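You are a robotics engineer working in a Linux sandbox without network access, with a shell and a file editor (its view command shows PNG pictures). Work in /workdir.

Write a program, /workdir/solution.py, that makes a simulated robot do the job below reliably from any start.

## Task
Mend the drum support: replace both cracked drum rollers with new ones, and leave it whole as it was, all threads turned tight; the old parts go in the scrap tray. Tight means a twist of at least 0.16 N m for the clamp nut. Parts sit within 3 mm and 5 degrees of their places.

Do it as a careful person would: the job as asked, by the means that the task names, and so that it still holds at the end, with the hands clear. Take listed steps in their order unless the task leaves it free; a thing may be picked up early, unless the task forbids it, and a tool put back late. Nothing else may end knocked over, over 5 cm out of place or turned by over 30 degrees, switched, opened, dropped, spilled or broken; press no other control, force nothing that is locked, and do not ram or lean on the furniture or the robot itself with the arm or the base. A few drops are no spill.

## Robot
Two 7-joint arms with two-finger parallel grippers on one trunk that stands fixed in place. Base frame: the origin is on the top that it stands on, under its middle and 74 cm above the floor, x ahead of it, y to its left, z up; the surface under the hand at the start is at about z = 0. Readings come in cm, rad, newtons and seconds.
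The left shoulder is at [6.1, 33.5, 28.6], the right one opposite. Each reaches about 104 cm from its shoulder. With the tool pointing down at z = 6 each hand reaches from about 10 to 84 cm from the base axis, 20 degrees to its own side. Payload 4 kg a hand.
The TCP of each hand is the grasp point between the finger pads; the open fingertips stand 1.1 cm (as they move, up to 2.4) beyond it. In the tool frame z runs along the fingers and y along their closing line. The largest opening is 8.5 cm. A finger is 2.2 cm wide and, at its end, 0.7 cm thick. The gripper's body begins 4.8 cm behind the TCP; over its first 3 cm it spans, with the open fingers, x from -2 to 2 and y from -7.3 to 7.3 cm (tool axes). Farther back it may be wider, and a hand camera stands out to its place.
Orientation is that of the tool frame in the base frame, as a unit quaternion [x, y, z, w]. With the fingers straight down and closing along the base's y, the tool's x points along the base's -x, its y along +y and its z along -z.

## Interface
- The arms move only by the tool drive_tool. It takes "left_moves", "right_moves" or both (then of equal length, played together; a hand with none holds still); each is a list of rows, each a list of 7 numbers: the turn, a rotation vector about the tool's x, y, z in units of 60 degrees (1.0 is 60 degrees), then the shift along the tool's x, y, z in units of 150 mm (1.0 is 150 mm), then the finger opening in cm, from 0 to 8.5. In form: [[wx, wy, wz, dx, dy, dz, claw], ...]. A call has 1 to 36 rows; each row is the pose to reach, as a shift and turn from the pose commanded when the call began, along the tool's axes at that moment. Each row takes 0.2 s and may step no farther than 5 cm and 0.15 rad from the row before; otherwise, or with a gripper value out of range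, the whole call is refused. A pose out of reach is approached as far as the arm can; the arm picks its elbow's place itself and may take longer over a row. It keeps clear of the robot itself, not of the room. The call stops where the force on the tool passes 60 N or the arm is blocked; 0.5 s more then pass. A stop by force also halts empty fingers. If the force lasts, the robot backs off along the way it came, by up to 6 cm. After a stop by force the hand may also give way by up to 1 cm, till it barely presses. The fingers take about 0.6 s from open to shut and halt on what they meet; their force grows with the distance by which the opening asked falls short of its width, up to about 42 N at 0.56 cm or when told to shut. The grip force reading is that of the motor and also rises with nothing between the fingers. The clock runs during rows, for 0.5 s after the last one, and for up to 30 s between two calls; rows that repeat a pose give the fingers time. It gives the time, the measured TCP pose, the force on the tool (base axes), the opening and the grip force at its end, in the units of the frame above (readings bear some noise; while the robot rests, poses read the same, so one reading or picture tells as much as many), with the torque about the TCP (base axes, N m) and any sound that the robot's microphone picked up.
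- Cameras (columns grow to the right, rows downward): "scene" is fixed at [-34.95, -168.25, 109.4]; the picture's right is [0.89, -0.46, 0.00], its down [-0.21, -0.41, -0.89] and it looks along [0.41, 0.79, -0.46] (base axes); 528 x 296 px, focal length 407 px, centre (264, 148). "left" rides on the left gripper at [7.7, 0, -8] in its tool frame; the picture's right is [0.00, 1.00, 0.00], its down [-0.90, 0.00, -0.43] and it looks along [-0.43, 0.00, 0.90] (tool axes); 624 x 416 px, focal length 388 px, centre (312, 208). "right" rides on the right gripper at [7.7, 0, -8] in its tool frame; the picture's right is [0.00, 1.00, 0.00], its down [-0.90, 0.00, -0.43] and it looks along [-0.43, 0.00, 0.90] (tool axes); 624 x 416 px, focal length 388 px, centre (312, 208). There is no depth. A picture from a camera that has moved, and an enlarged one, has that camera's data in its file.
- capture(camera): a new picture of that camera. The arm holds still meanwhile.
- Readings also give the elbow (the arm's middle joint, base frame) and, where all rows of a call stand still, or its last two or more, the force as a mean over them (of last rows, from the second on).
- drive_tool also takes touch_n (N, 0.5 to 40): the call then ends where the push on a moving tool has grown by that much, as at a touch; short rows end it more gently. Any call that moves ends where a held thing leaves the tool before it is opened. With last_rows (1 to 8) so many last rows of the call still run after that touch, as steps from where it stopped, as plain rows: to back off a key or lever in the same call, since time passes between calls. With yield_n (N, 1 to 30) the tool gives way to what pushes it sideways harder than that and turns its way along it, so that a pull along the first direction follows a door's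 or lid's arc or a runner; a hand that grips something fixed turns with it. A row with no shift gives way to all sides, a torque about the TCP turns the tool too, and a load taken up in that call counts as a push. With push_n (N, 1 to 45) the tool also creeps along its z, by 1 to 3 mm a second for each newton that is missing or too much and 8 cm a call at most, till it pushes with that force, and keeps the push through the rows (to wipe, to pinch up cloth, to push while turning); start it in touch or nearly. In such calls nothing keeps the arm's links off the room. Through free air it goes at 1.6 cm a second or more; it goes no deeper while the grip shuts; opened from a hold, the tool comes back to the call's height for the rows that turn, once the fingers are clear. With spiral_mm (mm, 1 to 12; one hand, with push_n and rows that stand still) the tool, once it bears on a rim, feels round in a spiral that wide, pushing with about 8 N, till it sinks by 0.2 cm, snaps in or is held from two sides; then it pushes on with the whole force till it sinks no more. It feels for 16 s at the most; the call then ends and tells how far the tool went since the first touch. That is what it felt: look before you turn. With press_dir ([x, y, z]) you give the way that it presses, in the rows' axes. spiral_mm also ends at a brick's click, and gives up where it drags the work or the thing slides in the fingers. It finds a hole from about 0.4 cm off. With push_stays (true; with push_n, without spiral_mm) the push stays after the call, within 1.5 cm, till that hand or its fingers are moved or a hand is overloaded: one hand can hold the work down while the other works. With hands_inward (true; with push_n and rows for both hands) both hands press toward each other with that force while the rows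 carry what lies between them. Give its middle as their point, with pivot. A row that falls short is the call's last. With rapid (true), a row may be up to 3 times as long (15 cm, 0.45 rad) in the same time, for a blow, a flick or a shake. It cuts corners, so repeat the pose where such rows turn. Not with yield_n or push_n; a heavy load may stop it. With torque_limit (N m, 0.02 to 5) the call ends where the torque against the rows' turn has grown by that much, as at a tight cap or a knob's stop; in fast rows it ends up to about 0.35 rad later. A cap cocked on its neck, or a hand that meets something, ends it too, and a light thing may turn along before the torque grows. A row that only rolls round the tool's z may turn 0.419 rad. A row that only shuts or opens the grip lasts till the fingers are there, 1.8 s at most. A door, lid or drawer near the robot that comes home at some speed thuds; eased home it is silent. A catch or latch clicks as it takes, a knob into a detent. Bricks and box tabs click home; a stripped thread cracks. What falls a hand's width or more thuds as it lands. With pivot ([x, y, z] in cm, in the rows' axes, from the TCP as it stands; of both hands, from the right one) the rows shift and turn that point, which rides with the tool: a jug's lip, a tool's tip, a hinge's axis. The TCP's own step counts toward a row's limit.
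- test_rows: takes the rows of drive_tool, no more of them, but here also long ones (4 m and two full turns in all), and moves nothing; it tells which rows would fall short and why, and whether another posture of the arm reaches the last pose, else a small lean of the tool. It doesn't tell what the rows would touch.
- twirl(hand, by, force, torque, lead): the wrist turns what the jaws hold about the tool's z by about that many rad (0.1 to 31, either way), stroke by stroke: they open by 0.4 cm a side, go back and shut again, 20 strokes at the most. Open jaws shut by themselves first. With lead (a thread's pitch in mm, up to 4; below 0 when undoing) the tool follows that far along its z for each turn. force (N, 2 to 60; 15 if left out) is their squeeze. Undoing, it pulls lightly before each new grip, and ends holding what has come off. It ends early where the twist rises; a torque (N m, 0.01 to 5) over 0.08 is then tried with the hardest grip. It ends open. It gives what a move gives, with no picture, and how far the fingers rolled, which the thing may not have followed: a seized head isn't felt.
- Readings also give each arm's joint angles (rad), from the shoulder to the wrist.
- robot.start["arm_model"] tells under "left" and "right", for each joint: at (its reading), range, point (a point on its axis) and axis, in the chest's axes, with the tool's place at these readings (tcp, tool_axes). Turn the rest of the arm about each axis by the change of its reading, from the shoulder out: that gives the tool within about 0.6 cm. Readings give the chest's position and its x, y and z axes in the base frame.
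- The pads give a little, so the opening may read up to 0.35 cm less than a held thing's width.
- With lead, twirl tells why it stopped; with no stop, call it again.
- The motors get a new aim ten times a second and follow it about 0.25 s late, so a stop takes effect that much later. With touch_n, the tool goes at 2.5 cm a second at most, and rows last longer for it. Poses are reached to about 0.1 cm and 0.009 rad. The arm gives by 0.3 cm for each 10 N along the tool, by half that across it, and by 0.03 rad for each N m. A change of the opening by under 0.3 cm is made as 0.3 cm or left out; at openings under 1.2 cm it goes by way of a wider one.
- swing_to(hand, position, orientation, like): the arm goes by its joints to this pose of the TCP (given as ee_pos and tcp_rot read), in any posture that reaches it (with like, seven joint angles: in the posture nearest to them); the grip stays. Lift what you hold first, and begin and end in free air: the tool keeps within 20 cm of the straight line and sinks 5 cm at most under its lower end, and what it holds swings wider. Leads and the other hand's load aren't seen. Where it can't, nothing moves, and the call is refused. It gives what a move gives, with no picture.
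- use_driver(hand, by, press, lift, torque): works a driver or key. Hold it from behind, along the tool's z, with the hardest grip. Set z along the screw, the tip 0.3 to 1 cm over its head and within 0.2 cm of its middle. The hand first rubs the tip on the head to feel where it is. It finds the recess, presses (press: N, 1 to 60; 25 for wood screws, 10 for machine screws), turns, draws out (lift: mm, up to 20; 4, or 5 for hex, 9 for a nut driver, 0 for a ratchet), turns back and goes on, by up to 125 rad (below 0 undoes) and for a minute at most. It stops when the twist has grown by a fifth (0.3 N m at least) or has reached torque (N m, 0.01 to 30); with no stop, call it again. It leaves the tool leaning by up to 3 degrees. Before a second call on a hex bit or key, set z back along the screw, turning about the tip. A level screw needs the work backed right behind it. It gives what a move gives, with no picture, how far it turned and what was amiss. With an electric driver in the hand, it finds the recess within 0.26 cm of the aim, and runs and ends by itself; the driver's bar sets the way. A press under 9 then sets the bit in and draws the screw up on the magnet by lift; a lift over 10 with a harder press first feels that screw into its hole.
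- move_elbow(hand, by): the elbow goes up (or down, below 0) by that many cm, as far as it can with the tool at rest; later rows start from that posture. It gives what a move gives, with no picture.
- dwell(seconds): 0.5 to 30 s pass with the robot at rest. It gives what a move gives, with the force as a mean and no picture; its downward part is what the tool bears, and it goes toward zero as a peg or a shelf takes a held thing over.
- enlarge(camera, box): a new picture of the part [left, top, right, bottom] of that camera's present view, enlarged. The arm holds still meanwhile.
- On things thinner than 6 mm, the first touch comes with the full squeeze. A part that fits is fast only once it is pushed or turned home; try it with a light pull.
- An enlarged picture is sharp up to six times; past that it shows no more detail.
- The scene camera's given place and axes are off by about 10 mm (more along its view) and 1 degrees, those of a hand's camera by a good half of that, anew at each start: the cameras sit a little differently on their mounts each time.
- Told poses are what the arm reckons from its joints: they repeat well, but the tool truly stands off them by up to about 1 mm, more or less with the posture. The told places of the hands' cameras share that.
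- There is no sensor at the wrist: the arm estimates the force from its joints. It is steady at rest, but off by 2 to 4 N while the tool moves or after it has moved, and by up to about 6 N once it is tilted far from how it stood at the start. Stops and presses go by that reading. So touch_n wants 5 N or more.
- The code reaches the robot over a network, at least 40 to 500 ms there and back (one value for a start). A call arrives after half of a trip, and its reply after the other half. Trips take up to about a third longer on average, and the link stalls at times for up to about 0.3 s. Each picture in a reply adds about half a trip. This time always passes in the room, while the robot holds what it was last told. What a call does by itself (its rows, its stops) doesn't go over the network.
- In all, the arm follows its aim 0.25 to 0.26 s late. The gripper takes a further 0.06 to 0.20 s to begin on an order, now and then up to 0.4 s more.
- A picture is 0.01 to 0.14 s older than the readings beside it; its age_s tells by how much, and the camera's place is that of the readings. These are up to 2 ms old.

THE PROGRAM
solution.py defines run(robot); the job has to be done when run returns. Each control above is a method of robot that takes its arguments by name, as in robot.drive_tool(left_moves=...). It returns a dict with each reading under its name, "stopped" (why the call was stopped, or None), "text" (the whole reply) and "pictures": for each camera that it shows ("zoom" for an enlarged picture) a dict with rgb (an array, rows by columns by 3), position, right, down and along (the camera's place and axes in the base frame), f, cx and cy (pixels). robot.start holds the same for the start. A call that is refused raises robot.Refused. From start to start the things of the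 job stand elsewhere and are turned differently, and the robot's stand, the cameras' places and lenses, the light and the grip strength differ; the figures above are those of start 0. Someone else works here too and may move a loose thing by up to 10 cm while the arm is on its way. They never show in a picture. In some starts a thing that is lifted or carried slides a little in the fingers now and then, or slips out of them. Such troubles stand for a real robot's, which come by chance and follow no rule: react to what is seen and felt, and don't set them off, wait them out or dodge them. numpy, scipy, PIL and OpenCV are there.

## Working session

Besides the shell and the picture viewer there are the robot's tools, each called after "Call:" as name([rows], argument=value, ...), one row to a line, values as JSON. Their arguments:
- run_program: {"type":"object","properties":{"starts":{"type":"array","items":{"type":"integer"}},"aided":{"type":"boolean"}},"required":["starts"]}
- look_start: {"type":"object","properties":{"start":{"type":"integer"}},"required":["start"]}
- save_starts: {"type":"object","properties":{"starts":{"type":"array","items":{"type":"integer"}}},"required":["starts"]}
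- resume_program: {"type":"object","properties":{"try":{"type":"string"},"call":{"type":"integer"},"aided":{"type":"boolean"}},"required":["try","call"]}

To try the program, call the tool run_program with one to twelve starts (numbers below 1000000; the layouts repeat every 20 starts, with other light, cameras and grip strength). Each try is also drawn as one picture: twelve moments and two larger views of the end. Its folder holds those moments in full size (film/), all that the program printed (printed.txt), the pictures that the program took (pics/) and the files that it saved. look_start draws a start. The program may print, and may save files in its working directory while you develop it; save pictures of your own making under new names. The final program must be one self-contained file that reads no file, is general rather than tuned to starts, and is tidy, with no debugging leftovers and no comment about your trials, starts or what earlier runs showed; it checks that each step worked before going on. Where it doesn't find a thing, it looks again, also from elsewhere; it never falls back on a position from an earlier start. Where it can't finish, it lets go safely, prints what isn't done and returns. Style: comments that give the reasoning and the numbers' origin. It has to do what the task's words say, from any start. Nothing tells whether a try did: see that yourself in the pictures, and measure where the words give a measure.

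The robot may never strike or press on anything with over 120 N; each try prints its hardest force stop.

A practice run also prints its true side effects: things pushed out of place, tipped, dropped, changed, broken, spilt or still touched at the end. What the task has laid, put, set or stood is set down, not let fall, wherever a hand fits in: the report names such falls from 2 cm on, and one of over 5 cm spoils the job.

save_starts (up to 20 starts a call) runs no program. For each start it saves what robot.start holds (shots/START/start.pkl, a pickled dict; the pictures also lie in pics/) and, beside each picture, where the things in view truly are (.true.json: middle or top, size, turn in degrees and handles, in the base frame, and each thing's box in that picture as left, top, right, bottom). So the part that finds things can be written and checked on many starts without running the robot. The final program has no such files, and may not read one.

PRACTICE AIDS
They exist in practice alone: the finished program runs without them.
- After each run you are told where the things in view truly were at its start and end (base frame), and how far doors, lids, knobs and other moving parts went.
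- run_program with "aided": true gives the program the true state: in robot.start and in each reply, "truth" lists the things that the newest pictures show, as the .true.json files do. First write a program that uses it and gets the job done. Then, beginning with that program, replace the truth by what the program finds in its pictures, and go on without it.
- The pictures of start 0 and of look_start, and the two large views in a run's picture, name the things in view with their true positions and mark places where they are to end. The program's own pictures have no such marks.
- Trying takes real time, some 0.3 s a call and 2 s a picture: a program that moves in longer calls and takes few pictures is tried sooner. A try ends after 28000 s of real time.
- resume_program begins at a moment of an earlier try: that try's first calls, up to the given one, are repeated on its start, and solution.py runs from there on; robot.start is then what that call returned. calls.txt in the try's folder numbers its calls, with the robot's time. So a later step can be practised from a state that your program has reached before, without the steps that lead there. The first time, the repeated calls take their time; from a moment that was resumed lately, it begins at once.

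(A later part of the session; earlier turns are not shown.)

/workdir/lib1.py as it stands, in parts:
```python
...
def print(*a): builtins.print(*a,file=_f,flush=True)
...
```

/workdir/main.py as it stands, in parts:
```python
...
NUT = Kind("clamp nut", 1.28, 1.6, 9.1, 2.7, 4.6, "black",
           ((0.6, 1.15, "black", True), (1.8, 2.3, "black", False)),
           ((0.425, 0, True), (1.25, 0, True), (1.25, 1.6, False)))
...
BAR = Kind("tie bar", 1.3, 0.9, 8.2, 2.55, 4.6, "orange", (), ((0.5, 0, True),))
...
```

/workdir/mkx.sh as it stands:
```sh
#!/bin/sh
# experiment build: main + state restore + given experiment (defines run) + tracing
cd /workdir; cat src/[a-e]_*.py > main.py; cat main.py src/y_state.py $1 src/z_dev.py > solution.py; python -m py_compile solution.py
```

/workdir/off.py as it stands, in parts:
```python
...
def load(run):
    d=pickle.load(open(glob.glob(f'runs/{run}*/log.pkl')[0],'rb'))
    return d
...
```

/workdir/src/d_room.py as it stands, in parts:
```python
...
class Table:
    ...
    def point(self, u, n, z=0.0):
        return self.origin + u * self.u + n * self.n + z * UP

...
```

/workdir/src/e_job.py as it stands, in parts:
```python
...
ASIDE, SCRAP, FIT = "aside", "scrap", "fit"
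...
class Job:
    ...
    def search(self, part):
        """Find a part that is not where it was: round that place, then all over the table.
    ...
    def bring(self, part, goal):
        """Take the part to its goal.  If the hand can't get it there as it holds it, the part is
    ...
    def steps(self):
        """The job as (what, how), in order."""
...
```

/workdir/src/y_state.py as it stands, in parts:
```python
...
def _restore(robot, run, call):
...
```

```bash
cd /workdir && sed -n 330,610p src/e_job.py; cat src/y_state.py src/z_dev.py x1.py x2.py
```

```text
            if norm(part.at - before) > 1.5 or not part.flat:
                return None
            if part.kind is BAR:
                yaw = nearest_turn(part.heading, yaw, 180)
            tcp = grip_point(part.kind, part.at, yaw, lean)
        arm.opening = part.kind.opening
        self.travel(arm, tcp, yaw, lean)
        return arm, tcp

    def lies_ready(self, arm, part, tcp):
        """A last look, with the fingertips 0.8 above a loose part's top.  It may have been moved
        while the hand came down, and a finger that lands on its edge would flip it."""
        if arm.feel(tcp + 2.1 * UP):
            return False
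        top = part.at + part.kind.height * UP + hole_offset(part.kind, arm.yaw)
        return fit_rims(arm.look(), top, part.kind.rims)[1] > CLEAR

    def pick(self, part, goal):
        """Take the part and lift it."""
        kind, doubts = part.kind, 0
        for _ in range(8):
            arm, tcp = self.approach(part, goal) or (None, None)
            if arm is None:
                continue
            # If it keeps showing from above but not from close by, it is too dark there.
            if not part.flat or doubts > 2 or self.lies_ready(arm, part, tcp):
                arm.feel(tcp)
                if arm.position[2] < tcp[2] + 0.3:
                    arm.set_fingers(0.0)
                    if abs(arm.width - 2 * kind.radius) < 0.4:
                        return self.lift(arm, part, self.foot_of(arm, part))
                    arm.set_fingers(kind.opening)
            arm.rise()
            doubts += 1
            if not part.flat or doubts > 1:
                self.search(part)
        raise Trouble(f"the {kind.name} could not be gripped")

    def lift(self, arm, part, foot):
        """The fingers have centred the part between them; note how it sits, and go up."""
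        middle = foot + part.kind.height / 2 * UP
        arm.part, arm.hold = part, (middle - arm.position) @ arm.axes * (1, 0, 1)
        arm.level = level_lean(part, arm.yaw, arm.lean)
        part.fitted, part.tilt = False, 0.0
        arm.rise()
        return arm

    def unscrew(self, nut):
        """Turn the nut off its stud and lift it."""
        for _ in range(2):
            arm, tcp = self.approach(nut, ASIDE)
            if arm.feel(tcp) and arm.position[2] > tcp[2] + 0.3:
                continue
            for _ in range(5):      # a call makes 2.5 turns at most
                if "come off" in arm.twirl(by=-20, lead=-PITCH, force=40):
                    arm.opening = 0.0
                    return self.lift(arm, nut, arm.position - NUT.grip * UP)
        raise Trouble("a clamp nut does not come off")

    def set_down(self, arm, foot, yaw, lean):
        """Lower the held part till it stands, and let go.  Not if it meets something higher up.
        One that lay on its side comes down on its edge, well past the point of tipping flat."""
        part, askew = arm.part, np.radians(abs(lean - arm.level))
        middle = foot + (part.kind.height / 2 * np.cos(askew) + part.kind.radius * np.sin(askew)) * UP
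        tcp = middle - tool_axes(yaw, lean) @ arm.hold
        self.travel(arm, tcp, yaw, lean)
        stands = arm.feel(tcp - 0.8 * UP) and arm.position[2] < tcp[2] + 0.9
        if stands:
            part.at = at_height(arm.position + arm.axes @ arm.hold, foot[2])
            part.heading = arm.yaw
            arm.release()
        arm.rise()
        return stands

    def set_aside(self, arm, part, goal):
        """Lay the part on a bare spot, from which the arm that suits its goal can take it."""
        table = self.table
        taker = min(self.arms, key=lambda other: self.goal_strain(other, part, goal if goal != ASIDE else FIT))
        u = 0 if part.kind is BAR else AXLE_U[part.axle]
        wish = table.point(2 * u, -14) if goal == ASIDE else table.point(u, -18)

        def usable(spot):
            tcp = spot + part.kind.grip * UP
            return max(taker.strain(tcp), arm.strain(tcp)) < 0.8

        for _ in range(4):
            spot = table.free_spot(part, wish, usable)
            if self.set_down(arm, spot, *self.best_pose(arm, spot, heading_of(table.u))):
                return
            table.bare[table.cell(disc(spot, 4.0))] = False
        raise Trouble(f"the {part.kind.name} could not be set down")

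    def watch_tray(self, arm):
        """A view from right above the tray, which may have been moved.  Notes where it stands."""
        table = self.table
        for attempt in range(6):
            sides = sorted((nearest_turn(table.tray_heading + side, arm.yaw_at(table.tray, 170))
                            for side in (90, -90)), key=lambda yaw: abs(yaw - arm.yaw_at(table.tray, 100)))
            self.travel(arm, table.tray, sides[attempt // 2 % 2])
            view, before = arm.look(), table.tray
            middle, heading, share = find_slab([view], "red", TRAY_SIZE, before, 14)
            if share > 0.15:
                table.tray, table.tray_heading = middle, heading
            if share > 0.25 and norm(middle - before) < 1.0:
                return view
        raise Trouble("the scrap tray is not to be seen")

    def scrapped(self, view):
        """The old rollers that this view shows inside the tray."""
        table = self.table
        return [at for at in find_round(view, OLD_ROLLER, at_height(table.tray, TRAY_FLOOR), 9)
                if table.in_tray(at)]

    def scrap(self, arm, part):
        """Stand the roller in the emptier end of the tray.  Returns whether it is seen there."""
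        table = self.table
        others = [other for other in table.parts
                  if other.kind is OLD_ROLLER and other is not part and not other.fitted]
        for _ in range(4):
            view = self.watch_tray(arm)

            def redness(end):
                points = disc(end + 1.5 * UP, 2.5)
                return (view.colour("red", points) & view.shows(points)).sum() / max(view.shows(points).sum(), 1)

            taken, free = sorted((at_height(table.tray, TRAY_FLOOR) + end * level_vector(table.tray_heading)
                                  for end in (-4.2, 4.2)), key=redness)
            for other in others:
                other.at = taken
            if self.set_down(arm, free, *self.best_pose(arm, free, opening=7.3)):
                arm.opening = 8.5
                return len(self.scrapped(self.watch_tray(arm))) > len(others) or table.in_tray(part.at)
        raise Trouble("the cracked roller could not be set down in the tray")

    def hole_in_hand(self, arm):
        """From the TCP to the top of the held part's hole."""
        kind = arm.part.kind
        top = arm.position + arm.axes @ arm.hold + kind.height / 2 * UP + hole_offset(kind, arm.yaw)
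        seen, clarity = fit_rims(arm.look(top, max(kind.radius, 1.8)), top, kind.rims, 1.0)
        return (seen if clarity > CLEAR else top) - arm.position

    def fit(self, arm, part):
        """Lower the part over its stud, and let go only once it is down on its seat.
        Returns whether it is in place."""
        kind, foot = part.kind, self.seat(arm, part)
        yaw, _ = self.best_pose(arm, foot, heading_of(arm.studs[1] - arm.studs[0]))
        bottom = (THREAD_START if kind is NUT else kind.seat) + kind.height / 2 + arm.hold[2]
        self.travel(arm, foot - tool_axes(yaw) @ arm.hold, yaw)
        for _ in range(2):
            tcp = at_height(foot + hole_offset(kind, yaw) - self.hole_in_hand(arm), bottom)
            self.travel(arm, tcp, yaw)
            # The hole has under 1 mm of play, the arm lands within 1 mm: it may catch on the
            # stud's tip or on the axle's shoulder.  Then a push helps, or feeling round for the way.
            for groping in ({}, {"spiral_mm": 4}, {"spiral_mm": 4}, {"spiral_mm": 4}):
                touched = arm.feel(tcp - 0.8 * UP)
                if arm.position[2] > bottom + 0.45:
                    arm.drive(arm.aim, rest=2, push_n=10, **groping)
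                    tcp = at_height(arm.aim, bottom)
                if touched and arm.position[2] < bottom + 0.45:
                    arm.release()
                    part.at, part.fitted, part.heading = foot, True, yaw
                    if kind is NUT:
                        return self.tighten(arm, part)
                    arm.rise()
                    return True
            arm.rise()
        return False

    def tighten(self, arm, nut):
        """Run the nut down from the start of its thread till the twist rises to TIGHT.
        Returns whether it is then down on the bar, too."""
        stud = arm.studs[nut.axle]
        arm.go(at_height(stud, THREAD_START + NUT.grip + 0.1), arm.yaw_at(stud, 40))
        tight = any("torque asked" in arm.twirl(by=16, lead=PITCH, force=20, torque=TIGHT)
                    for _ in range(4))      # 2.5 turns each
        arm.opening = 8.5
        arm.rise()
        if tight and abs(self.proud(arm, nut)) < 0.3:
            return True
        self.search(nut)
        return False

    def proud(self, arm, part):
        """How far the part's top stands above where it belongs.  On its axle it can't move
        sideways, so a shift in the slanting view is a matter of height."""
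        top = self.seat(arm, part) + part.kind.height * UP
        view = arm.look(top, part.kind.radius + 2)
        ray = top - view.eye()
        seen, _ = fit_rims(view, top, part.kind.rims, 1.0)
        return -ray[2] * ((seen - top)[:2] @ ray[:2]) / (ray[:2] @ ray[:2])

    def bring(self, part, goal):
        """Take the part to its goal.  If the hand can't get it there as it holds it, the part is
        set down and gripped afresh."""
        for _ in range(8):
            try:
                screwed = part.kind is NUT and part.fitted
                arm = self.unscrew(part) if screwed else self.pick(part, goal)
                if goal != ASIDE and not arm.level and self.goal_strain(arm, part, goal) <= 1:
                    if (self.fit if goal == FIT else self.scrap)(arm, part):
                        return
                if arm.part:
                    self.set_aside(arm, part, goal)
                    if goal == ASIDE:
                        return
            except Slipped as slip:
                print(f"{slip}; looking for it")
                arm = self.working
                arm.set_fingers(8.5)
                # One that was still round its stud can only have slid back down.
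                foot = arm.position + arm.axes @ arm.hold - part.kind.height / 2 * UP
                seat = self.seat(arm, part)
                part.fitted = norm((foot - seat)[:2]) < 0.7 and foot[2] < TIP_Z + 0.5
                part.at = seat if part.fitted else at_height(foot, 0)
                if not part.fitted or part.kind is NUT:
                    self.search(part)
        raise Trouble(f"the {part.kind.name} does not get to its place")

    # ---- the whole

    def look_over(self):
        """From high above: the bar and both nuts are on, and both old rollers are in the tray."""
        table, arm = self.table, self.arms[0]
        spot = table.point(-14, -8, SURVEY_Z)
        arm.opening = 8.5
        self.travel(arm, spot, nearest_turn(heading_of(table.n), arm.yaw_at(spot, 150)))
        whole = binned = False
        for view in itertools.chain([arm.look()], self.look_round(spot)):
            whole = whole or find_studs(view) is not None
            binned = binned or len(self.scrapped(view)) == 2
            if whole and binned:
                return
        raise Trouble("an old roller is not in the tray" if whole else "the support is not whole")

    def steps(self):
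        """The job as (what, how), in order."""
        def handle(kind, axle, goal):
            return lambda: self.bring(
                next(p for p in self.table.parts if p.kind is kind and p.axle == axle), goal)

        steps = [("find the support", self.find_support), ("survey the table", self.survey)]
        for verb, kind, goal in (
                ("take off", NUT, ASIDE), ("take off", BAR, ASIDE), ("take off", SPACER, ASIDE),
                ("scrap", OLD_ROLLER, SCRAP), ("fit", NEW_ROLLER, FIT), ("refit", SPACER, FIT),
                ("refit", BAR, FIT), ("refit and tighten", NUT, FIT)):
            for axle, side in [(None, "")] if kind is BAR else [(0, "right "), (1, "left ")]:
                steps.append((f"{verb} the {side}{kind.name}", handle(kind, axle, goal)))
        return steps + [("look the work over", self.look_over)]

    def withdraw(self):
        """Set down what a hand still holds, and take the hands clear."""
        arm = self.working
        if arm and arm.part:
            self.set_aside(arm, arm.part, ASIDE)
        if arm:
            self.park(arm)


def run(robot):
    job = Job(robot)
    steps = job.steps()
    try:
        while steps:
            steps[0][1]()
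            steps.pop(0)
    except (Trouble, robot.Refused) as trouble:
        print(f"Stopped: {trouble}.  Not done: {'; '.join(what for what, _ in steps)}.")
        try:
            job.withdraw()
        except (Trouble, robot.Refused) as trouble:
            print(f"The hands could not be taken clear: {trouble}.")
    else:
        print("Both rollers are replaced, the nuts are tight and the old rollers are in the tray.")

# ======================= development only: rebuild a job from a run's log
def _restore(robot, run, call):
    import re, glob, pickle
    d = glob.glob(f'/workdir/runs/{run}')[0]
    L = open(d + '/log.txt').read().split('\n'); P = pickle.load(open(d + '/log.pkl', 'rb'))
    job = Job(robot)
    for l in L:
        m = re.match(r'\s*CAL (\w+) (\[.*?\]) (\[\[.*?\]\]) table (\S+)', l)
        if m:
            arm = job.arms[m.group(1) == 'left']
            arm.mount, arm.studs, arm.table = np.array(eval(m.group(2))), np.array(eval(m.group(3))), float(m.group(4))
            arm.wood = [v for v in P['views'] if v['side'] == arm.side][-1]['wood']
            arm.adopt_pose(); arm.opening = min(arm.width, 8.5)
    t = job.table = Table(job.arms[1].studs); t.bare, t.leaflet = P['map']
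    m = re.search(r'SURVEY new roller0@(\[.*?\]) new roller1@(\[.*?\]) tray (\[.*?\]) (\S+)', '\n'.join(L))
    t.tray, t.tray_heading = np.array(eval(m.group(3))), float(m.group(4))
    t.parts = [Part(k, a, t.point(u, 0, k.seat), True) for k in (NUT, SPACER, OLD_ROLLER) for a, u in enumerate(AXLE_U)]
    t.parts.append(Part(BAR, None, t.point(0, 0, BAR.seat), True, heading_of(t.u)))
    t.parts += [Part(NEW_ROLLER, a, np.array(eval(m.group(a + 1))), False) for a in (0, 1)]
    cur = None; done = 0
    for l in L:
        m = re.match(r'\s*#(\d+)', l)
        if m and int(m.group(1)) > call: break
        m = re.match(r'> bring  ([a-z ]+?)(\d|None)@', l)
        if m: cur = next(p for p in t.parts if p.kind.name == m.group(1) and p.axle == eval(m.group(2))); done += 1
        m = re.search(r'= set_down  \w+ (\[.*?\]) (\S+).*-> True', l)
        if m: cur.at, cur.heading, cur.fitted = np.array(eval(m.group(1))), float(m.group(2)), False
    job.working = min(job.arms, key=lambda a: a.position[2])
    return job, done


# ======================= development tracing (not part of the final program)
import pickle as _pk, functools as _ft, traceback as _tb, time as _tm
_F=open('log.txt','w'); _V=[]; _depth=[0]; _N=[0]; _T={}
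def _s(x):
    if isinstance(x,np.ndarray): return str(np.round(x,2).tolist()) if x.size<13 else f'<{x.shape}>'
    if isinstance(x,(float,np.floating)): return f'{x:.2f}'
    if isinstance(x,Kind): return x.name
    if isinstance(x,Part): return f'{x.kind.name}{x.axle}@{_s(x.at)}'
    if isinstance(x,Arm): return x.side
    if isinstance(x,View): return f'V{x.idx}'
    if isinstance(x,(tuple,list)): return '('+','.join(_s(y) for y in x[:6])+')'
    if isinstance(x,(Job,Table)) or callable(x): return ''
    return str(x)
def _log(*a): _F.write(' '*_depth[0]+' '.join(str(x) for x in a)+'\n'); _F.flush()
class _Proxy:
    def __init__(s,r): s._r=r; s.start=r.start; s.Refused=r.Refused
    def __getattr__(s,n):
        f=getattr(s._r,n)
        def g(**k):
            try: r=f(**k)
            except s._r.Refused as e: _log('REFUSED',n,e); raise
            _N[0]+=1
            if n in('capture','enlarge'):
                _T['t']=r.get('truth')
            else:
                h=k.get('hand') or ('left' if 'left_moves' in k else 'right')
                ex=[l[:230] for l in r['text'].split('\n') if not l.startswith(('left_','right_','chest','clock')) and 'allow a turn' not in l]
                ex=['TOUCH' if 'changed by as much as was asked' in l else l for l in ex]
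                o={a:b for a,b in k.items() if not a.endswith('moves') and a!='hand'}
                if h+'_ee_pos' in r: _log(f'#{_N[0]}',n[:5],h[0],o or '','t',r['clock'],'p',r[h+'_ee_pos'],'F',r[h+'_force'],'w',r[h+'_width'],'J',np.round(r[h+'_joint angles'],1).tolist(),ex or '')
                else: _log(f'#{_N[0]}',n,ex)
            return r
        return g
_vi=View.__init__
def _vinit(s,arm,pic):
    _vi(s,arm,pic); s.idx=len(_V)
    _V.append(dict(side=arm.side,tcp=s.tcp,w=arm.width,mount=arm.mount.copy(),table=arm.table,wood=arm.wood.copy(),load=s.load,truth=_T.get('t'),call=_N[0],
        pic={**{k:v for k,v in pic.items() if k!='rgb'},'png':cv2.imencode('.png',np.ascontiguousarray(pic['rgb']))[1]}))
    tr=[f"{t['name'].replace('drum ','').replace('axle ','').replace('clamp ','')}{t['centre']}t{t.get('tilt')}" for t in (_T.get('t') or []) if 'centre' in t and norm((np.array(t['centre'])-s.tcp)[:2])<4.5]
    _log(f'#{_N[0]} V{s.idx}',*(tr if s.tcp[2]<16 else []))
View.__init__=_vinit
_fr=fit_rims
def _wrap(f,name,pre=True):
    @_ft.wraps(f)
    def g(*a,**k):
        if pre: _log('>',name,*[_s(x) for x in a])
        _depth[0]+=1
        try: r=f(*a,**k)
        except Exception as e: _depth[0]-=1; _log('<',name,'RAISED',repr(e)); raise
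        _depth[0]-=1
        if not pre and not (name=='fit_rims' and len(a)>3 and a[3]==0.6): _log('=',name,*[_s(x) for x in a[:4] if not isinstance(x,tuple)],'->',_s(r))
        if name=='calibrate': _log('CAL',a[1].side,np.round(a[1].mount,3).tolist(),_s(a[1].studs),'table',_s(a[1].table))
        if name=='search': p=a[1]; _log('FOUND',_s(p),'fitted',p.fitted,'tilt',_s(p.tilt),'head',_s(p.heading),'TRUE',*[f"{t['centre']}t{t.get('tilt')}y{t.get('yaw')}" for t in (_T.get('t') or []) if 'centre' in t and t['name'].split()[-1]==p.kind.name.split()[-1] and norm((np.array(t['centre'])-p.at)[:2])<5])
        if name=='survey': _log('SURVEY',*[_s(p) for p in a[0].table.parts[-2:]],'tray',_s(a[0].table.tray),a[0].table.tray_heading); _T['map']=(a[0].table.bare.copy(),a[0].table.leaflet.copy())
        return r
    return g
for _n in ('calibrate','survey','find_support','search','pick','unscrew','set_aside','scrap','fit','tighten','bring','withdraw','recover','park','look_over'):
    if hasattr(Job,_n): setattr(Job,_n,_wrap(getattr(Job,_n),_n))
for _n in ('plan_pick','sight','hole_in_hand','set_down','proud','inspect','lies_ready','scrapped','make_out'):
    if hasattr(Job,_n): setattr(Job,_n,_wrap(getattr(Job,_n),_n,False))
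for _n in ('fit_rims','find_slab','find_studs','fit_outline'): globals()[_n]=_wrap(globals()[_n],_n,False)
_run=run
def run(robot):
    try: _run(_Proxy(robot))
    except Exception: _log(_tb.format_exc()); print(_tb.format_exc()[-600:])
    finally: _pk.dump(dict(views=_V,map=_T.get('map')),open('log.pkl','wb'))

def run(robot):
    job, done = _restore(robot, '012_start29', 153)
    t = job.table
    P = {(p.kind, p.axle): p for p in t.parts}
    def tip(part, turn):
        arm = min(job.arms, key=lambda a: a.strain(part.at + 3 * UP))
        _, tcp, yaw, lean = min(job.grips(arm, part, part.at, 0, (-32,)), key=lambda o: o[0])
        arm.opening = part.kind.opening
        job.travel(arm, tcp, yaw, lean); arm.feel(tcp); arm.set_fingers(0)
        job.lift(arm, part, part.at)
        yaw = min(job.grips(arm, part, part.at, 0, (42,)), key=lambda o: o[0])[2]
        print(part.kind.name, job.set_down(arm, part.at, yaw, 42))
        arm.opening = 8.5
    for key, turn in (((NUT, 0), 180), ((SPACER, 0), 120), ((NEW_ROLLER, 1), 150), ((SPACER, 1), 220)):
        tip(P[key], turn)
    arm = job.pick(P[NUT, 1], ASIDE)
    job.travel(arm, t.point(5.5, 0.5), arm.yaw); arm.release(); P[NUT, 1].at = t.point(5.5, 0.5)
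    arm = job.pick(P[BAR, None], ASIDE)
    job.travel(arm, t.point(-2, -8), nearest_turn(heading_of(t.n), arm.yaw_at(t.point(-2, -8), 170))); arm.release(); P[BAR, None].at = t.point(-2, -8)
    for key in ((NUT, 0), (SPACER, 0), (NEW_ROLLER, 1), (SPACER, 1), (NUT, 1), (BAR, None), (NEW_ROLLER, 0), (OLD_ROLLER, 0)):
        p = P[key]
        _log('RING', p.kind.name, p.axle, _s(p.at), len(_V))
        list(job.look_round(p.at, back=10))

def run(robot):
    job, done = _restore(robot, '012_start29', 153)
    for what, how in job.steps()[7:]:
        how()
```

```bash
cd /workdir && cat > x2.py <<'EOF'

def run(robot):
    job, done = _restore(robot, '012_start29', 153)
    t = job.table
    P = {(p.kind, p.axle): p for p in t.parts}
    P[BAR, None].at = t.point(-2, -8); P[NUT, 1].at = t.point(5.5, 0.5)
    for key in ((BAR, None), (NUT, 1)):
        job.search(P[key]); job.bring(P[key], ASIDE)
    for what, how in job.steps()[7:]:
        how()
EOF
./mkx.sh x2.py; ls runs; tail -3 runs/014_start29/calls.txt; sed -n 222,230p runs/014_start29/calls.txt | cut -c1-200; grep -n RING runs/014_start29/log.txt | head -3; cat lg.sh scan.py
```

```text
002_start0
003_start0
004_start0
005_start0
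005_start17
005_start19
005_start2
005_start4
005_start5
006_start0
007_start0
008_start0
009_start0
010_start0
011_start10
011_start12
011_start13
011_start2
011_start7
011_start8
012_start21
012_start23
012_start24
012_start25
012_start26
012_start29
012_start31
012_start34
012_start35
012_start36
012_start37
012_start38
013_start29
014_start29
348 1147.9 s capture
349 1150.1 s drive_tool
350 1150.2 s capture
222 959.7 s drive_tool
223 961.3 s drive_tool
224 964.5 s drive_tool
225 967.6 s drive_tool
226 969.0 s drive_tool
227 973.6 s drive_tool
228 976.0 s drive_tool
229 976.2 s capture
230 978.3 s drive_tool
96:RING clamp nut 0 [39.53, -24.0, 0.0] 4
111:RING spacer 0 [38.54, -31.87, 0.0] 10
125:RING new roller 1 [42.02, 22.27, 0.0] 16
#!/bin/sh
# compact view of a run's log
sed 's/ J \[[^]]*\]//; s/{.touch_n.: 6.0} /T /' runs/$1*/log.txt | grep -v "drive .  t .*w [0-9.]* $" | grep -v "> park" | cut -c1-${2:-200}
import sys,glob,re,numpy as np
for f in sorted(glob.glob(f'runs/{sys.argv[1]}*/log.txt')):
    L=open(f).read().split('\n');o=[];cur=''
    for i,l in enumerate(L):
        if l.startswith('> bring'):
            cur=re.sub(r'@.*\]','',l[9:]).replace('clamp ','').replace(' roller','').replace('tie barNone','bar');npick=0
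        if '= hole_in_hand' in l:
            m=[x for x in L[i-3:i] if 'fit_rims' in x]
            if m:
                v=[float(x) for x in re.findall(r'-?\d+\.\d+',m[-1].split('V')[1])];d=np.hypot(v[4]-v[0],v[5]-v[1])
                if d>.2 or v[7]<.85:o.append(f'{cur}:inhand{d:.2f}/{v[7]}')
        if 'spiral_mm' in l: o.append(f'{cur}:sp'+('' if 'sank' in l else '!'+l.split("stopped")[-1][20:70]))
        if 'RAISED' in l and 'RAISED' not in L[i-1]: o.append(f'{cur}:'+l.split('RAISED')[1][:60]+re.search(r' p (\[[^]]*\])',[x for x in L[:i] if ' p [' in x][-1]).group(1))
        if 'lies_ready' in l and 'False' in l: o.append(cur+':notready')
        if 'push_n' in l and 'spiral' not in l: o.append(cur+':push')
        if '= scrapped' in l: o.append('scr%d'%l.split('->')[1].count('['))
        if '> search' in l: o.append(cur+':search')
        if '= plan_pick' in l:
            npick+=1
            if npick==2:o.append(cur+':replan')
        if 'set_down' in l and 'False' in l:o.append(cur+':setdown-fail')
        if 'out of reach' in l or 'REFUSED' in l:o.append(cur+':short')
        if 'stopped' in l and not any(k in l for k in('come off','torque asked','spiral_mm','held thing left')): o.append(cur+':'+l.split('stopped')[1][:70])
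        if re.search(r' V\d+ ',l) and '#' in l:
            for m in re.finditer(r'([a-z ]+)\[[^]]*\]t(\d+)',l):
                if int(m.group(2))>2:o.append(f'{cur}:{m.group(1).strip()} tilt{m.group(2)}')
        m=re.search(r'proud.*-> (-?[\d.]+)',l)
        if m and abs(float(m.group(1)))>.17:o.append(f'{cur}:proud{m.group(1)}')
    print(f.split('/')[1],' | '.join(o))
```

Call:
resume_program(try="014_start29", call=350, aided=true)

```text
start 29: the program ran to its end; ended at 1452 s after 128 calls; force stops 0; side effects: dr roller1 is still touched; picture: runs/015_start29/film.png
truly, at the start (base frame, cm): tie bar middle [55.0, -5.0, 8.6], turned -90.0 degrees; drum roller middle [58.8, 21.2, 1.5], turned -152.0 degrees; axle spacer middle [55.0, 5.0, 7.5], turned -90.0 degrees; drum roller middle [41.9, 22.3, 1.5], turned -71.0 degrees; axle spacer middle [55.0, -15.0, 7.5], turned -90.0 degrees; clamp nut middle [55.0, 5.0, 9.9], turned -90.0 degrees; clamp nut middle [55.0, -15.0, 9.9], turned -90.0 degrees; cracked drum roller middle [55.0, 5.0, 5.3], turned -90.0 degrees; cracked drum roller middle [55.0, -15.0, 5.3], turned -90.0 degrees; scrap top [55.0, -34.0, 0.4], turned -90.0 degrees
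truly, at the end (base frame, cm): 
^
  File "solution.py", line 1050, in set_down
    self.travel(arm, tcp, yaw, lean)
    ~~~~~~~~~~~^^^^^^^^^^^^^^^^^^^^^
  File "solution.py", line 703, in travel
    self.route(arm, at_height(target, max(target[2], TRAVEL_Z)), yaw, lean)
    ~~~~~~~~~~^^^^^^^^^^^^^^^^^^^^^^^^^^^^^^^^^^^^^^^^^^^^^^^^^^^^^^^^^^^^^
  File "solution.py", line 717, in route
    arm.go(target, yaw, lean)
    ~~~~~~^^^^^^^^^^^^^^^^^^^
  File "solution.py", line 482, in go
    raise Trouble(f"the {self.side} hand did not get to {np.round(target, 1)}")
<run_path>.Trouble: the left hand did not get to [29.5 -3.4 15. ]
```

```bash
cd /workdir; ls runs | tail -3; ./lg.sh 015 230 | grep -v fit_rims | head -120
```

```text
013_start29
014_start29
015_start29
> search  tie barNone@[47.0, -6.99, 0.0]
  #3 V0
  #4 drive r  t 1160.8 p [38.9, -3.24, 34.1] F [-0.7, 1.3, 0.0] w 8.53 ['right hand out of reach, approached as far as the arm can: row 5 (row 5: joint 1 at its end (1 is at the shoulder); short by 1.2 cm and 0.105 rad)']
  #5 drive r  t 1161.7 p [39.08, -3.18, 34.2] F [-1.4, 1.5, 0.6] w 8.53 ['right hand out of reach, approached as far as the arm can: row 1 (row 1: joint 1 at its end (1 is at the shoulder); short by 1.1 cm and 0.105 rad)']
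  #6 drive r  t 1162.5 p [39.17, -3.13, 34.19] F [-0.9, 1.3, 0.8] w 8.53 ['right hand out of reach, approached as far as the arm can: row 1 (row 1: joint 1 at its end (1 is at the shoulder); short by 1.2 cm and 0.105 rad)']
  #7 V1
  #8 drive r  t 1163.6 p [39.42, -3.09, 34.22] F [-0.9, 1.3, 0.9] w 8.53 ['right hand out of reach, approached as far as the arm can: row 1 (row 1: joint 1 at its end (1 is at the shoulder); short by 0.9 cm and 0.105 rad)']
  #9 drive r  t 1164.4 p [39.75, -3.01, 34.26] F [-1.8, 0.9, 0.3] w 8.53 ['right hand out of reach, approached as far as the arm can: row 1 (row 1: joint 1 at its end (1 is at the shoulder); short by 0.9 cm and 0.105 rad)']
  #10 drive r  t 1165.2 p [40.01, -2.84, 34.36] F [-2.0, 1.4, -0.4] w 8.53 ['right hand out of reach, approached as far as the arm can: row 1 (row 1: joint 1 at its end (1 is at the shoulder); short by 0.8 cm and 0.105 rad)']
  #11 V2
  #12 drive r  t 1166.6 p [41.2, -3.03, 34.35] F [-1.4, 0.3, 0.2] w 8.53 ['right hand out of reach, approached as far as the arm can: row 2 (row 2: joint 1 at its end (1 is at the shoulder); short by 0.6 cm and 0.105 rad)']
  #13 drive r  t 1167.7 p [42.54, -3.19, 34.37] F [-1.4, 0.3, -0.5] w 8.53 ['right hand out of reach, approached as far as the arm can: row 2 (row 2: joint 1 at its end (1 is at the shoulder); short by 0.4 cm and 0.07 rad)']
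  #14 drive r  t 1168.8 p [43.45, -3.31, 34.31] F [-1.8, 1.0, -1.7] w 8.53 ['right hand out of reach, approached as far as the arm can: row 2 (row 2: joint 1 at its end (1 is at the shoulder); short by 0.9 cm and 0.14 rad)']
  #15 V3
  #18 V4
  #20 V5
 = make_out  tie barNone@[47.0, -6.99, 0.0] [47.0, -6.99, 0.0] -> ([49.47, -8.43, 2.87],10.86,166.45)
FOUND tie barNone@[49.47, -8.43, 2.42] fitted False tilt 10.86 head 166.45 TRUE [49.5, -8.4, 2.7]t169y-14.0
> bring  tie barNone@[49.47, -8.43, 2.42] aside
 > pick  tie barNone@[49.47, -8.43, 2.42] aside
  = plan_pick  tie barNone@[49.47, -8.43, 2.42] aside -> (left,[46.11, -7.62, 4.07],-13.55,-16)
  #25 drive l T t 1197.5 p [46.03, -7.65, 4.06] F [1.3, 1.6, 1.7] w 4.64 
 > set_aside  left tie barNone@[49.47, -8.43, 2.42] aside
   #30 drive l T t 1218.4 p [40.52, -1.28, 2.51] F [0.2, 0.1, 2.1] w 2.6 
   #31 drive l T t 1219.5 p [40.52, -1.25, 2.51] F [0.0, 2.7, 1.0] w 2.6 ['TOUCH']
   #32 drive l T t 1220.7 p [40.5, -1.28, 2.5] F [1.1, 2.1, -0.5] w 2.6 ['TOUCH']
  = set_down  left [40.5, -4.49, 0.0] 270.00 -> True
> search  clamp nut1@[55.5, 0.51, 0.0]
  #37 V6
  #39 V7
  #41 V8
  #43 V9
  #45 V10
  #47 V11
  = fit_outline (V6,V7,V8,V9,V10,V11) clamp nut [55.54, -0.11, 3.25] -> (0.77,[55.54, -0.11, 3.25],0,0)
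  = fit_outline (V6,V7,V8,V9,V10,V11) clamp nut [58.79, 19.3, 0.25] -> (0.21,[58.64, 19.75, 0.7],0,0)
  = fit_outline (V6,V7,V8,V9,V10) clamp nut [43.36, 22.24, 1.25] -> (0.25,[43.06, 22.54, 1.1],0,0)
  = fit_outline (V6,V7,V8,V9,V10,V11) clamp nut [55.98, -13.36, 3.0] -> (0.21,[56.13, -13.66, 3.0],0,0)
  = fit_outline (V6,V7,V8,V9,V10) clamp nut [60.35, 20.73, 3.25] -> (0.31,[59.9, 21.03, 2.5],0,0)
  = fit_outline (V6,V7,V8,V9,V10,V11) clamp nut [56.83, 6.62, 1.25] -> (0.25,[56.98, 6.77, 1.55],0,0)
 = make_out  clamp nut1@[55.5, 0.51, 0.0] [55.5, 0.51, 0.0] -> ([55.54, -0.11, 3.25],0,0)
FOUND clamp nut1@[55.54, -0.11, 2.3] fitted False tilt 0 head 0 TRUE
> bring  clamp nut1@[55.54, -0.11, 2.3] aside
 > pick  clamp nut1@[55.54, -0.11, 2.3] aside
  = plan_pick  clamp nut1@[55.54, -0.11, 2.3] aside -> (right,[55.54, -0.11, 5.0],-80.97,0)
  #52 drive r T t 1273.8 p [55.51, -0.2, 4.95] F [-1.8, 1.6, 0.0] w 4.64 
 > set_aside  right clamp nut1@[55.54, -0.11, 2.3] aside
   #56 drive r T t 1289.2 p [32.08, 6.94, 2.58] F [-0.3, 0.8, -0.2] w 2.56 
   #57 drive r T t 1290.3 p [32.11, 6.97, 2.56] F [-0.5, 0.6, -0.1] w 2.56 ['TOUCH']
   #58 drive r T t 1291.4 p [32.14, 7.01, 2.53] F [-0.8, 0.5, -0.3] w 2.56 ['TOUCH']
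  = set_down  right [32.0, 7.01, 0.0] 12.41 -> True
> bring  cracked roller0@[55.0, -14.99, 3.8] scrap
 > pick  cracked roller0@[55.0, -14.99, 3.8] scrap
  = plan_pick  cracked roller0@[55.0, -14.99, 3.8] scrap -> (right,[55.0, -15.04, 6.6],-24.32,0)
  #62 drive r T t 1303.9 p [55.02, -14.92, 6.63] F [-1.4, 0.7, -0.3] w 8.53 
 > scrap  right cracked roller0@[55.0, -14.99, 3.8]
  #66 V12
  = find_slab (V12) red [55.0, -34.24, 0.0] -> ([55.0, -33.99, 0.0],0.00,0.69)
   #68 drive r T t 1321.3 p [59.33, -33.97, 3.25] F [-1.5, 0.1, 1.3] w 5.8 ['TOUCH']
   #69 drive r T t 1322.5 p [59.33, -33.97, 3.25] F [-1.4, 0.2, 1.2] w 5.8 ['TOUCH']
  = set_down  right [59.2, -33.99, 0.4] -25.53 -> True
  #73 V13
  = find_slab (V13) red [55.0, -33.99, 0.0] -> ([55.0, -33.99, 0.0],0.00,0.65)
  = scrapped  V13 -> ([59.35, -33.99, 0.4])
> bring  cracked roller1@[55.0, 5.01, 3.8] scrap
 > pick  cracked roller1@[55.0, 5.01, 3.8] scrap
  = plan_pick  cracked roller1@[55.0, 5.01, 3.8] scrap -> (right,[54.98, 4.96, 6.6],-6.80,0)
  #75 drive r T t 1338.1 p [54.98, 4.96, 6.58] F [-0.2, 2.0, -0.6] w 8.48 
 > scrap  right cracked roller1@[55.0, 5.01, 3.8]
  #79 V14
  = find_slab (V14) red [55.0, -33.99, 0.0] -> ([55.0, -33.99, 0.0],0.00,0.45)
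   #81 drive r T t 1356.1 p [50.81, -34.02, 3.26] F [-0.7, 0.2, 0.3] w 5.75 ['TOUCH']
   #82 drive r T t 1357.3 p [50.83, -34.01, 3.25] F [-0.6, 0.7, -0.5] w 5.75 ['TOUCH']
  = set_down  right [50.8, -33.99, 0.4] -25.63 -> True
  #86 V15
  = find_slab (V15) red [55.0, -33.99, 0.0] -> ([55.0, -33.99, 0.0],0.00,0.32)
  = scrapped  V15 -> ([59.35, -33.99, 0.4],[50.8, -34.14, 0.4])
> bring  new roller0@[58.72, 21.08, 0.0] fit
 > pick  new roller0@[58.72, 21.08, 0.0] fit
  = plan_pick  new roller0@[58.72, 21.08, 0.0] fit -> (left,[58.72, 21.08, 2.8],31.72,0)
  #90 V16
  = sight  V16 new roller0@[58.81, 21.11, 0.0] 13 -> True
   #92 drive l T t 1379.6 p [58.84, 21.23, 4.9] F [-0.4, 0.6, -0.3] w 8.53 
   #93 V17
  = lies_ready  left new roller0@[58.81, 21.11, 0.0] [58.81, 21.11, 2.8] -> True
  #94 drive l T t 1382.0 p [58.78, 21.2, 2.81] F [2.1, 1.2, 0.3] w 8.53 
 > fit  left new roller0@[58.81, 21.11, 0.0]
   #99 V18
  = hole_in_hand  left -> [-0.06, -0.01, 0.24]
  #101 drive l T t 1398.7 p [55.01, -14.92, 6.91] F [1.7, 1.3, -0.9] w 5.71 ['TOUCH']
  #102 drive l T t 1400.2 p [55.01, -14.95, 6.6] F [1.2, 2.4, 1.1] w 5.71 ['TOUCH']
  #103 drive l T t 1401.7 p [55.01, -14.93, 6.6] F [0.8, 1.6, -0.6] w 5.71 ['TOUCH']
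> bring  new roller1@[42.08, 22.3, 0.0] fit
 > pick  new roller1@[42.08, 22.3, 0.0] fit
  = plan_pick  new roller1@[42.08, 22.3, 0.0] fit -> (left,[42.08, 22.3, 2.8],27.71,0)
  #107 V19
  = sight  V19 new roller1@[42.08, 22.3, 0.0] 13 -> False
  > search  new roller1@[42.08, 22.3, 0.0]
    #109 V20
    #111 V21
    #113 V22
    #115 V23
    #118 V24
    #120 V25
    = fit_outline (V20,V21,V22,V23,V24,V25) new roller [32.03, 6.9, 1.0] -> (0.25,[32.03, 7.35, 0.4],90,170)
    = fit_outline (V20,V21,V22,V23,V24,V25) new roller [42.55, 23.03, 3.25] -> (0.80,[42.7, 22.73, 2.8],90,50)
   = make_out  new roller1@[42.08, 22.3, 0.0] [42.08, 22.3, 0.0] -> ([42.7, 22.73, 2.8],90,50)
  FOUND new roller1@[42.7, 22.73, 1.37] fitted False tilt 90 head 50 TRUE
  = plan_pick  new roller1@[42.7, 22.73, 1.37] fit -> (left,[43.14, 23.26, 3.97],50.00,32)
  #123 drive l T t 1443.2 p [43.2, 23.37, 3.96] F [1.6, 1.7, -1.1] w 8.53 
 > set_aside  left new roller1@[42.7, 22.73, 1.37] fit
   #126 drive l  t 1450.5 p [35.05, 7.46, 14.91] F [0.8, 0.7, -1.6] w 5.67 ['left hand out of reach, approached as far as the arm can: row 6 (row 6: joint 1 at its end (1 is at the shoulder); short by 2.1 cm and 0.087 rad)']
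   #127 drive l  t 1451.3 p [35.05, 7.47, 14.92] F [0.7, 0.7, -1.6] w 5.67 ['left hand out of reach, approached as far as the arm can: row 1 (row 1: joint 1 at its end (1 is at the shoulder); short by 3.0 cm and 0.122 rad)']
   #128 drive l  t 1452.1 p [35.05, 7.47, 14.92] F [0.7, 0.7, -1.6] w 5.67 ['left hand out of reach, approached as far as the arm can: row 1 (row 1: joint 1 at its end (1 is at the shoulder); short by 3.0 cm and 0.122 rad)']
  < set_down RAISED Trouble('the left hand did not get to [29.5 -3.4 15. ]')
 < set_aside RAISED Trouble('the left hand did not get to [29.5 -3.4 15. ]')
< bring RAISED Trouble('the left hand did not get to [29.5 -3.4 15. ]')
Traceback (most recent call last):
  File "solution.py", line 1363, in run
    try: _run(_Proxy(robot))
```

View /workdir/runs/015_start29/film.png

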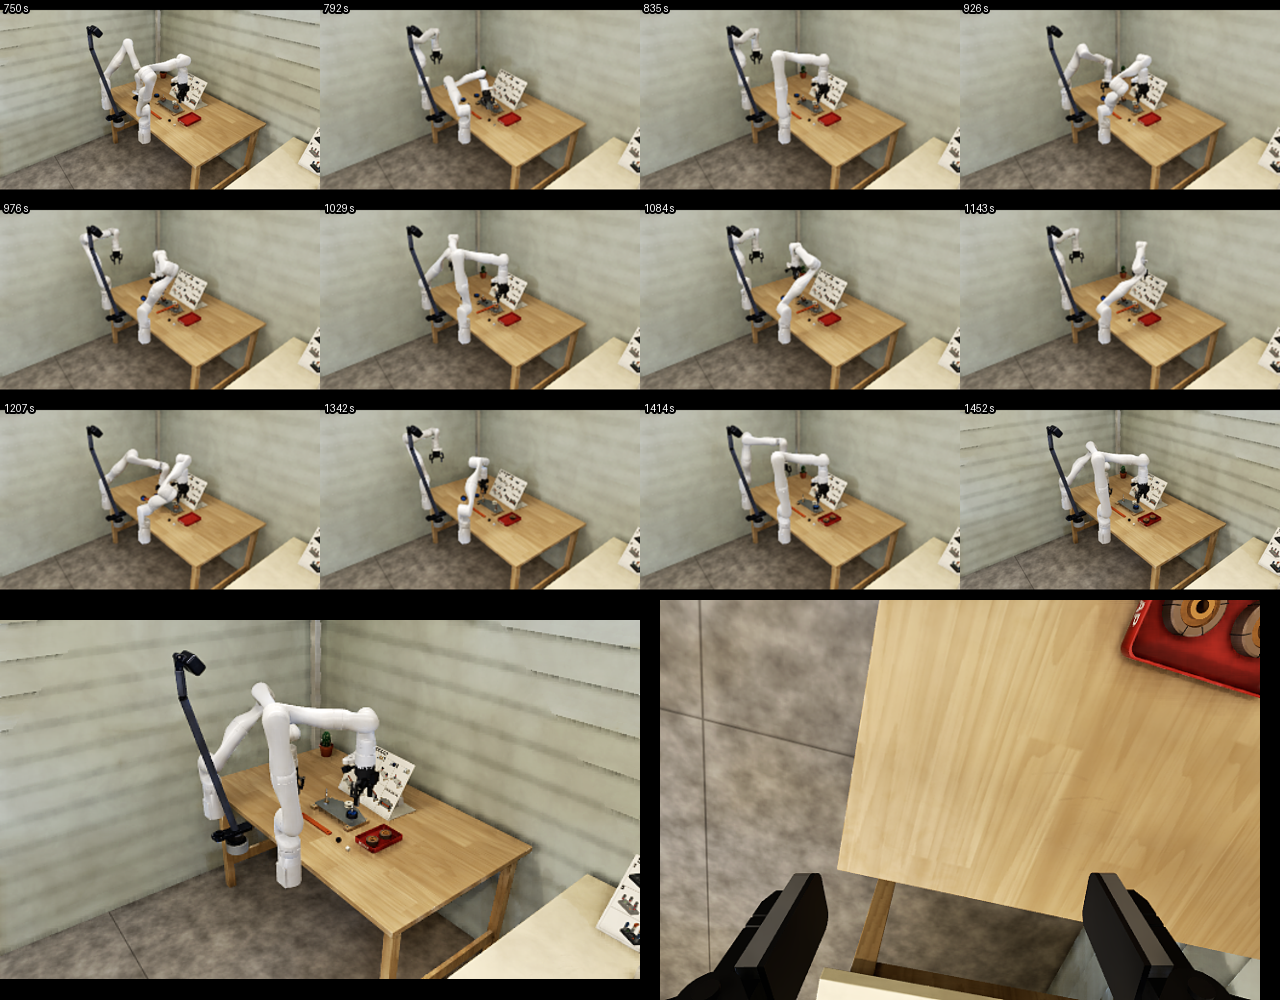

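```bash
cd /workdir && grep -E "^\s*#(1|2|4|5|6|8|12|14|16|17|19|108|110|112|114|116|117|119|121|122|123|124|125|126|127) " runs/015_start29/log.txt | cut -c1-150; python - <<'EOF'
import pickle
s=pickle.load(open('shots/0/start.pkl','rb'))
for side in ('left','right'):
    m=s['arm_model'][side]
    print(side, type(m), m if not isinstance(m,dict) else {k:(v if k!='joints' else None) for k,v in m.items()})
    for j in (m['joints'] if isinstance(m,dict) and 'joints' in m else []): print(j)
EOF
```

```text
  #1 drive r  t 1154.9 p [44.63, -15.89, 34.07] F [-0.5, 1.8, -0.2] w 8.53 J [2.7, -0.8, 1.4, 1.5, 0.8, 1.8, -0.1] 
  #2 drive r  t 1158.9 p [37.07, -8.33, 34.03] F [0.3, 1.1, -1.1] w 8.53 J [2.9, -0.8, 1.4, 1.5, 0.8, 1.7, 1.9] 
  #4 drive r  t 1160.8 p [38.9, -3.24, 34.1] F [-0.7, 1.3, 0.0] w 8.53 J [3.1, -0.7, 1.6, 1.4, 0.7, 1.7, 1.5] ['right hand out of reach, approached as
  #5 drive r  t 1161.7 p [39.08, -3.18, 34.2] F [-1.4, 1.5, 0.6] w 8.53 J [3.1, -0.7, 1.6, 1.4, 0.7, 1.7, 1.5] ['right hand out of reach, approached a
  #6 drive r  t 1162.5 p [39.17, -3.13, 34.19] F [-0.9, 1.3, 0.8] w 8.53 J [3.1, -0.7, 1.6, 1.4, 0.7, 1.7, 1.5] ['right hand out of reach, approached 
  #8 drive r  t 1163.6 p [39.42, -3.09, 34.22] F [-0.9, 1.3, 0.9] w 8.53 J [3.1, -0.7, 1.5, 1.4, 0.8, 1.7, 1.4] ['right hand out of reach, approached 
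  #12 drive r  t 1166.6 p [41.2, -3.03, 34.35] F [-1.4, 0.3, 0.2] w 8.53 J [3.1, -0.7, 1.7, 1.3, 0.7, 1.6, 1.3] ['right hand out of reach, approached 
  #14 drive r  t 1168.8 p [43.45, -3.31, 34.31] F [-1.8, 1.0, -1.7] w 8.53 J [3.1, -0.7, 1.7, 1.3, 0.7, 1.7, 1.0] ['right hand out of reach, approache
  #16 drive r  t 1173.6 p [54.31, -11.51, 33.99] F [-1.3, 0.4, -0.3] w 8.53 J [3.1, -0.7, 2.1, 1.1, 0.6, 1.7, -1.2] 
  #17 drive r  t 1174.7 p [55.45, -12.32, 33.98] F [-1.3, 1.3, 0.1] w 8.53 J [3.1, -0.7, 2.1, 1.0, 0.6, 1.7, -1.5] 
  #19 drive r  t 1177.1 p [47.45, -17.01, 34.05] F [-1.7, 0.4, 0.6] w 8.53 J [2.9, -0.4, 2.2, 1.4, 0.3, 1.5, -2.4] 
    #108 drive l  t 1411.5 p [32.13, 20.81, 34.19] F [1.4, 1.0, 0.0] w 8.53 J [1.0, -0.1, 0.5, 1.8, 0.0, 1.4, 2.7] 
    #110 drive l  t 1413.8 p [37.5, 13.21, 34.18] F [0.9, 1.1, -0.6] w 8.53 J [1.1, 0.2, 0.6, 1.6, -0.1, 1.4, 1.9] 
    #112 drive l  t 1416.3 p [46.74, 13.31, 34.11] F [-0.4, 1.7, -1.3] w 8.53 J [1.0, 0.4, 0.8, 1.3, -0.3, 1.5, 1.1] 
    #114 drive l  t 1419.0 p [51.97, 20.9, 34.18] F [1.0, 1.0, -0.1] w 8.53 J [0.9, 0.5, 1.1, 1.3, -0.5, 1.6, 0.2] 
    #116 drive l  t 1421.7 p [48.74, 29.55, 34.25] F [0.0, 0.8, -0.1] w 8.53 J [0.9, 0.6, 1.4, 1.4, -0.5, 1.6, -0.6] 
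    #117 drive l  t 1422.5 p [48.89, 29.72, 34.03] F [-0.9, -0.3, -0.2] w 8.53 J [0.9, 0.6, 1.4, 1.4, -0.5, 1.6, -0.6] 
    #119 drive l  t 1425.0 p [39.89, 32.02, 34.0] F [2.1, 1.9, -0.8] w 8.53 J [1.2, 0.6, 1.9, 1.7, -0.6, 1.7, -1.3] 
  #121 drive l  t 1433.1 p [41.97, 26.57, 22.06] F [0.4, 2.8, -0.1] w 8.53 J [1.9, -0.1, 1.9, 2.2, -0.1, 0.6, 0.7] 
  #122 drive l  t 1436.2 p [43.2, 23.32, 14.96] F [1.1, 1.6, -0.2] w 8.53 J [2.4, -1.0, 1.9, 1.7, 0.5, 1.3, 1.7] 
  #123 drive l {'touch_n': 6.0} t 1443.2 p [43.2, 23.37, 3.96] F [1.6, 1.7, -1.1] w 8.53 J [2.4, -1.2, 2.0, 1.8, 0.6, 1.1, 1.7] 
  #124 drive l  t 1444.8 p [43.21, 23.39, 3.99] F [2.2, 2.0, -1.7] w 5.71 J [2.4, -1.2, 2.0, 1.8, 0.6, 1.1, 1.7] 
  #125 drive l  t 1447.9 p [43.17, 23.41, 15.04] F [1.3, 0.3, -1.0] w 5.67 J [2.4, -1.0, 1.9, 1.7, 0.5, 1.3, 1.7] 
   #126 drive l  t 1450.5 p [35.05, 7.46, 14.91] F [0.8, 0.7, -1.6] w 5.67 J [3.1, -0.9, 1.7, 2.0, 1.0, 1.3, 0.6] ['left hand out of reach, approached
   #127 drive l  t 1451.3 p [35.05, 7.47, 14.92] F [0.7, 0.7, -1.6] w 5.67 J [3.1, -0.9, 1.7, 2.0, 1.0, 1.3, 0.6] ['left hand out of reach, approached
left <class 'dict'> {'at': [0.15115, 0.3283, -0.45675, 1.48126, 0.14731, 1.36642, 2.52689], 'range': [[-3.05433, 3.05433], [-2.19911, 2.19911], [-3.05433, 3.05433], [0.03491, 2.53073], [-3.05433, 3.05433], [-2.04204, 2.04204], [-3.05433, 3.05433]], 'point': [[6.0, 33.0, -12.83], [6.08, 33.53, 0.0], [12.88, 33.14, 19.92], [19.24, 31.59, 39.92], [35.54, 19.27, 35.77], [43.99, 13.26, 33.62], [43.99, 13.27, 16.87]], 'axis': [[0.0, 0.0, -1.0], [0.1505, 0.9886, 0.0], [0.3187, -0.0485, 0.9466], [0.5479, 0.8244, -0.1422], [0.7989, -0.566, -0.2035], [0.5784, 0.8158, 0.0015], [0.0004, 0.0016, -1.0]], 'slides': [False, False, False, False, False, False, False], 'tcp': [43.99,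 13.3, 2.67], 'tool_axes': [[-1.0, 0.0021, -0.0004], [0.0021, 1.0, 0.0016], [0.0004, 0.0016, -1.0]]}
right <class 'dict'> {'at': [-0.61401, 0.5887, -1.3343, 1.47253, 0.57037, 1.52245, 2.43421], 'range': [[-3.05433, 3.05433], [-2.19911, 2.19911], [-3.05433, 3.05433], [0.03491, 2.53073], [-3.05433, 3.05433], [-2.04204, 2.04204], [-3.05433, 3.05433]], 'point': [[6.0, -33.0, -12.83], [5.69, -33.44, 0.0], [14.87, -40.69, 17.5], [24.08, -47.0, 35.34], [39.6, -33.08, 34.69], [47.64, -26.21, 34.18], [47.63, -26.18, 17.44]], 'axis': [[0.0, 0.0, 1.0], [0.5761, 0.8174, 0.0], [-0.4538, 0.3199, -0.8317], [-0.526, 0.6573, 0.5398], [-0.7604, -0.6477, 0.0478], [-0.6484, 0.7613, 0.0006], [0.0, -0.0008, 1.0]], 'slides': [False, False, False, False, False, False, False], 'tcp': [47.63, -26.17, 3.23], 'tool_axes': [[-1.0, 0.0018, 0.0], [0.0018, 1.0, 0.0008], [0.0, 0.0008, -1.0]]}
```

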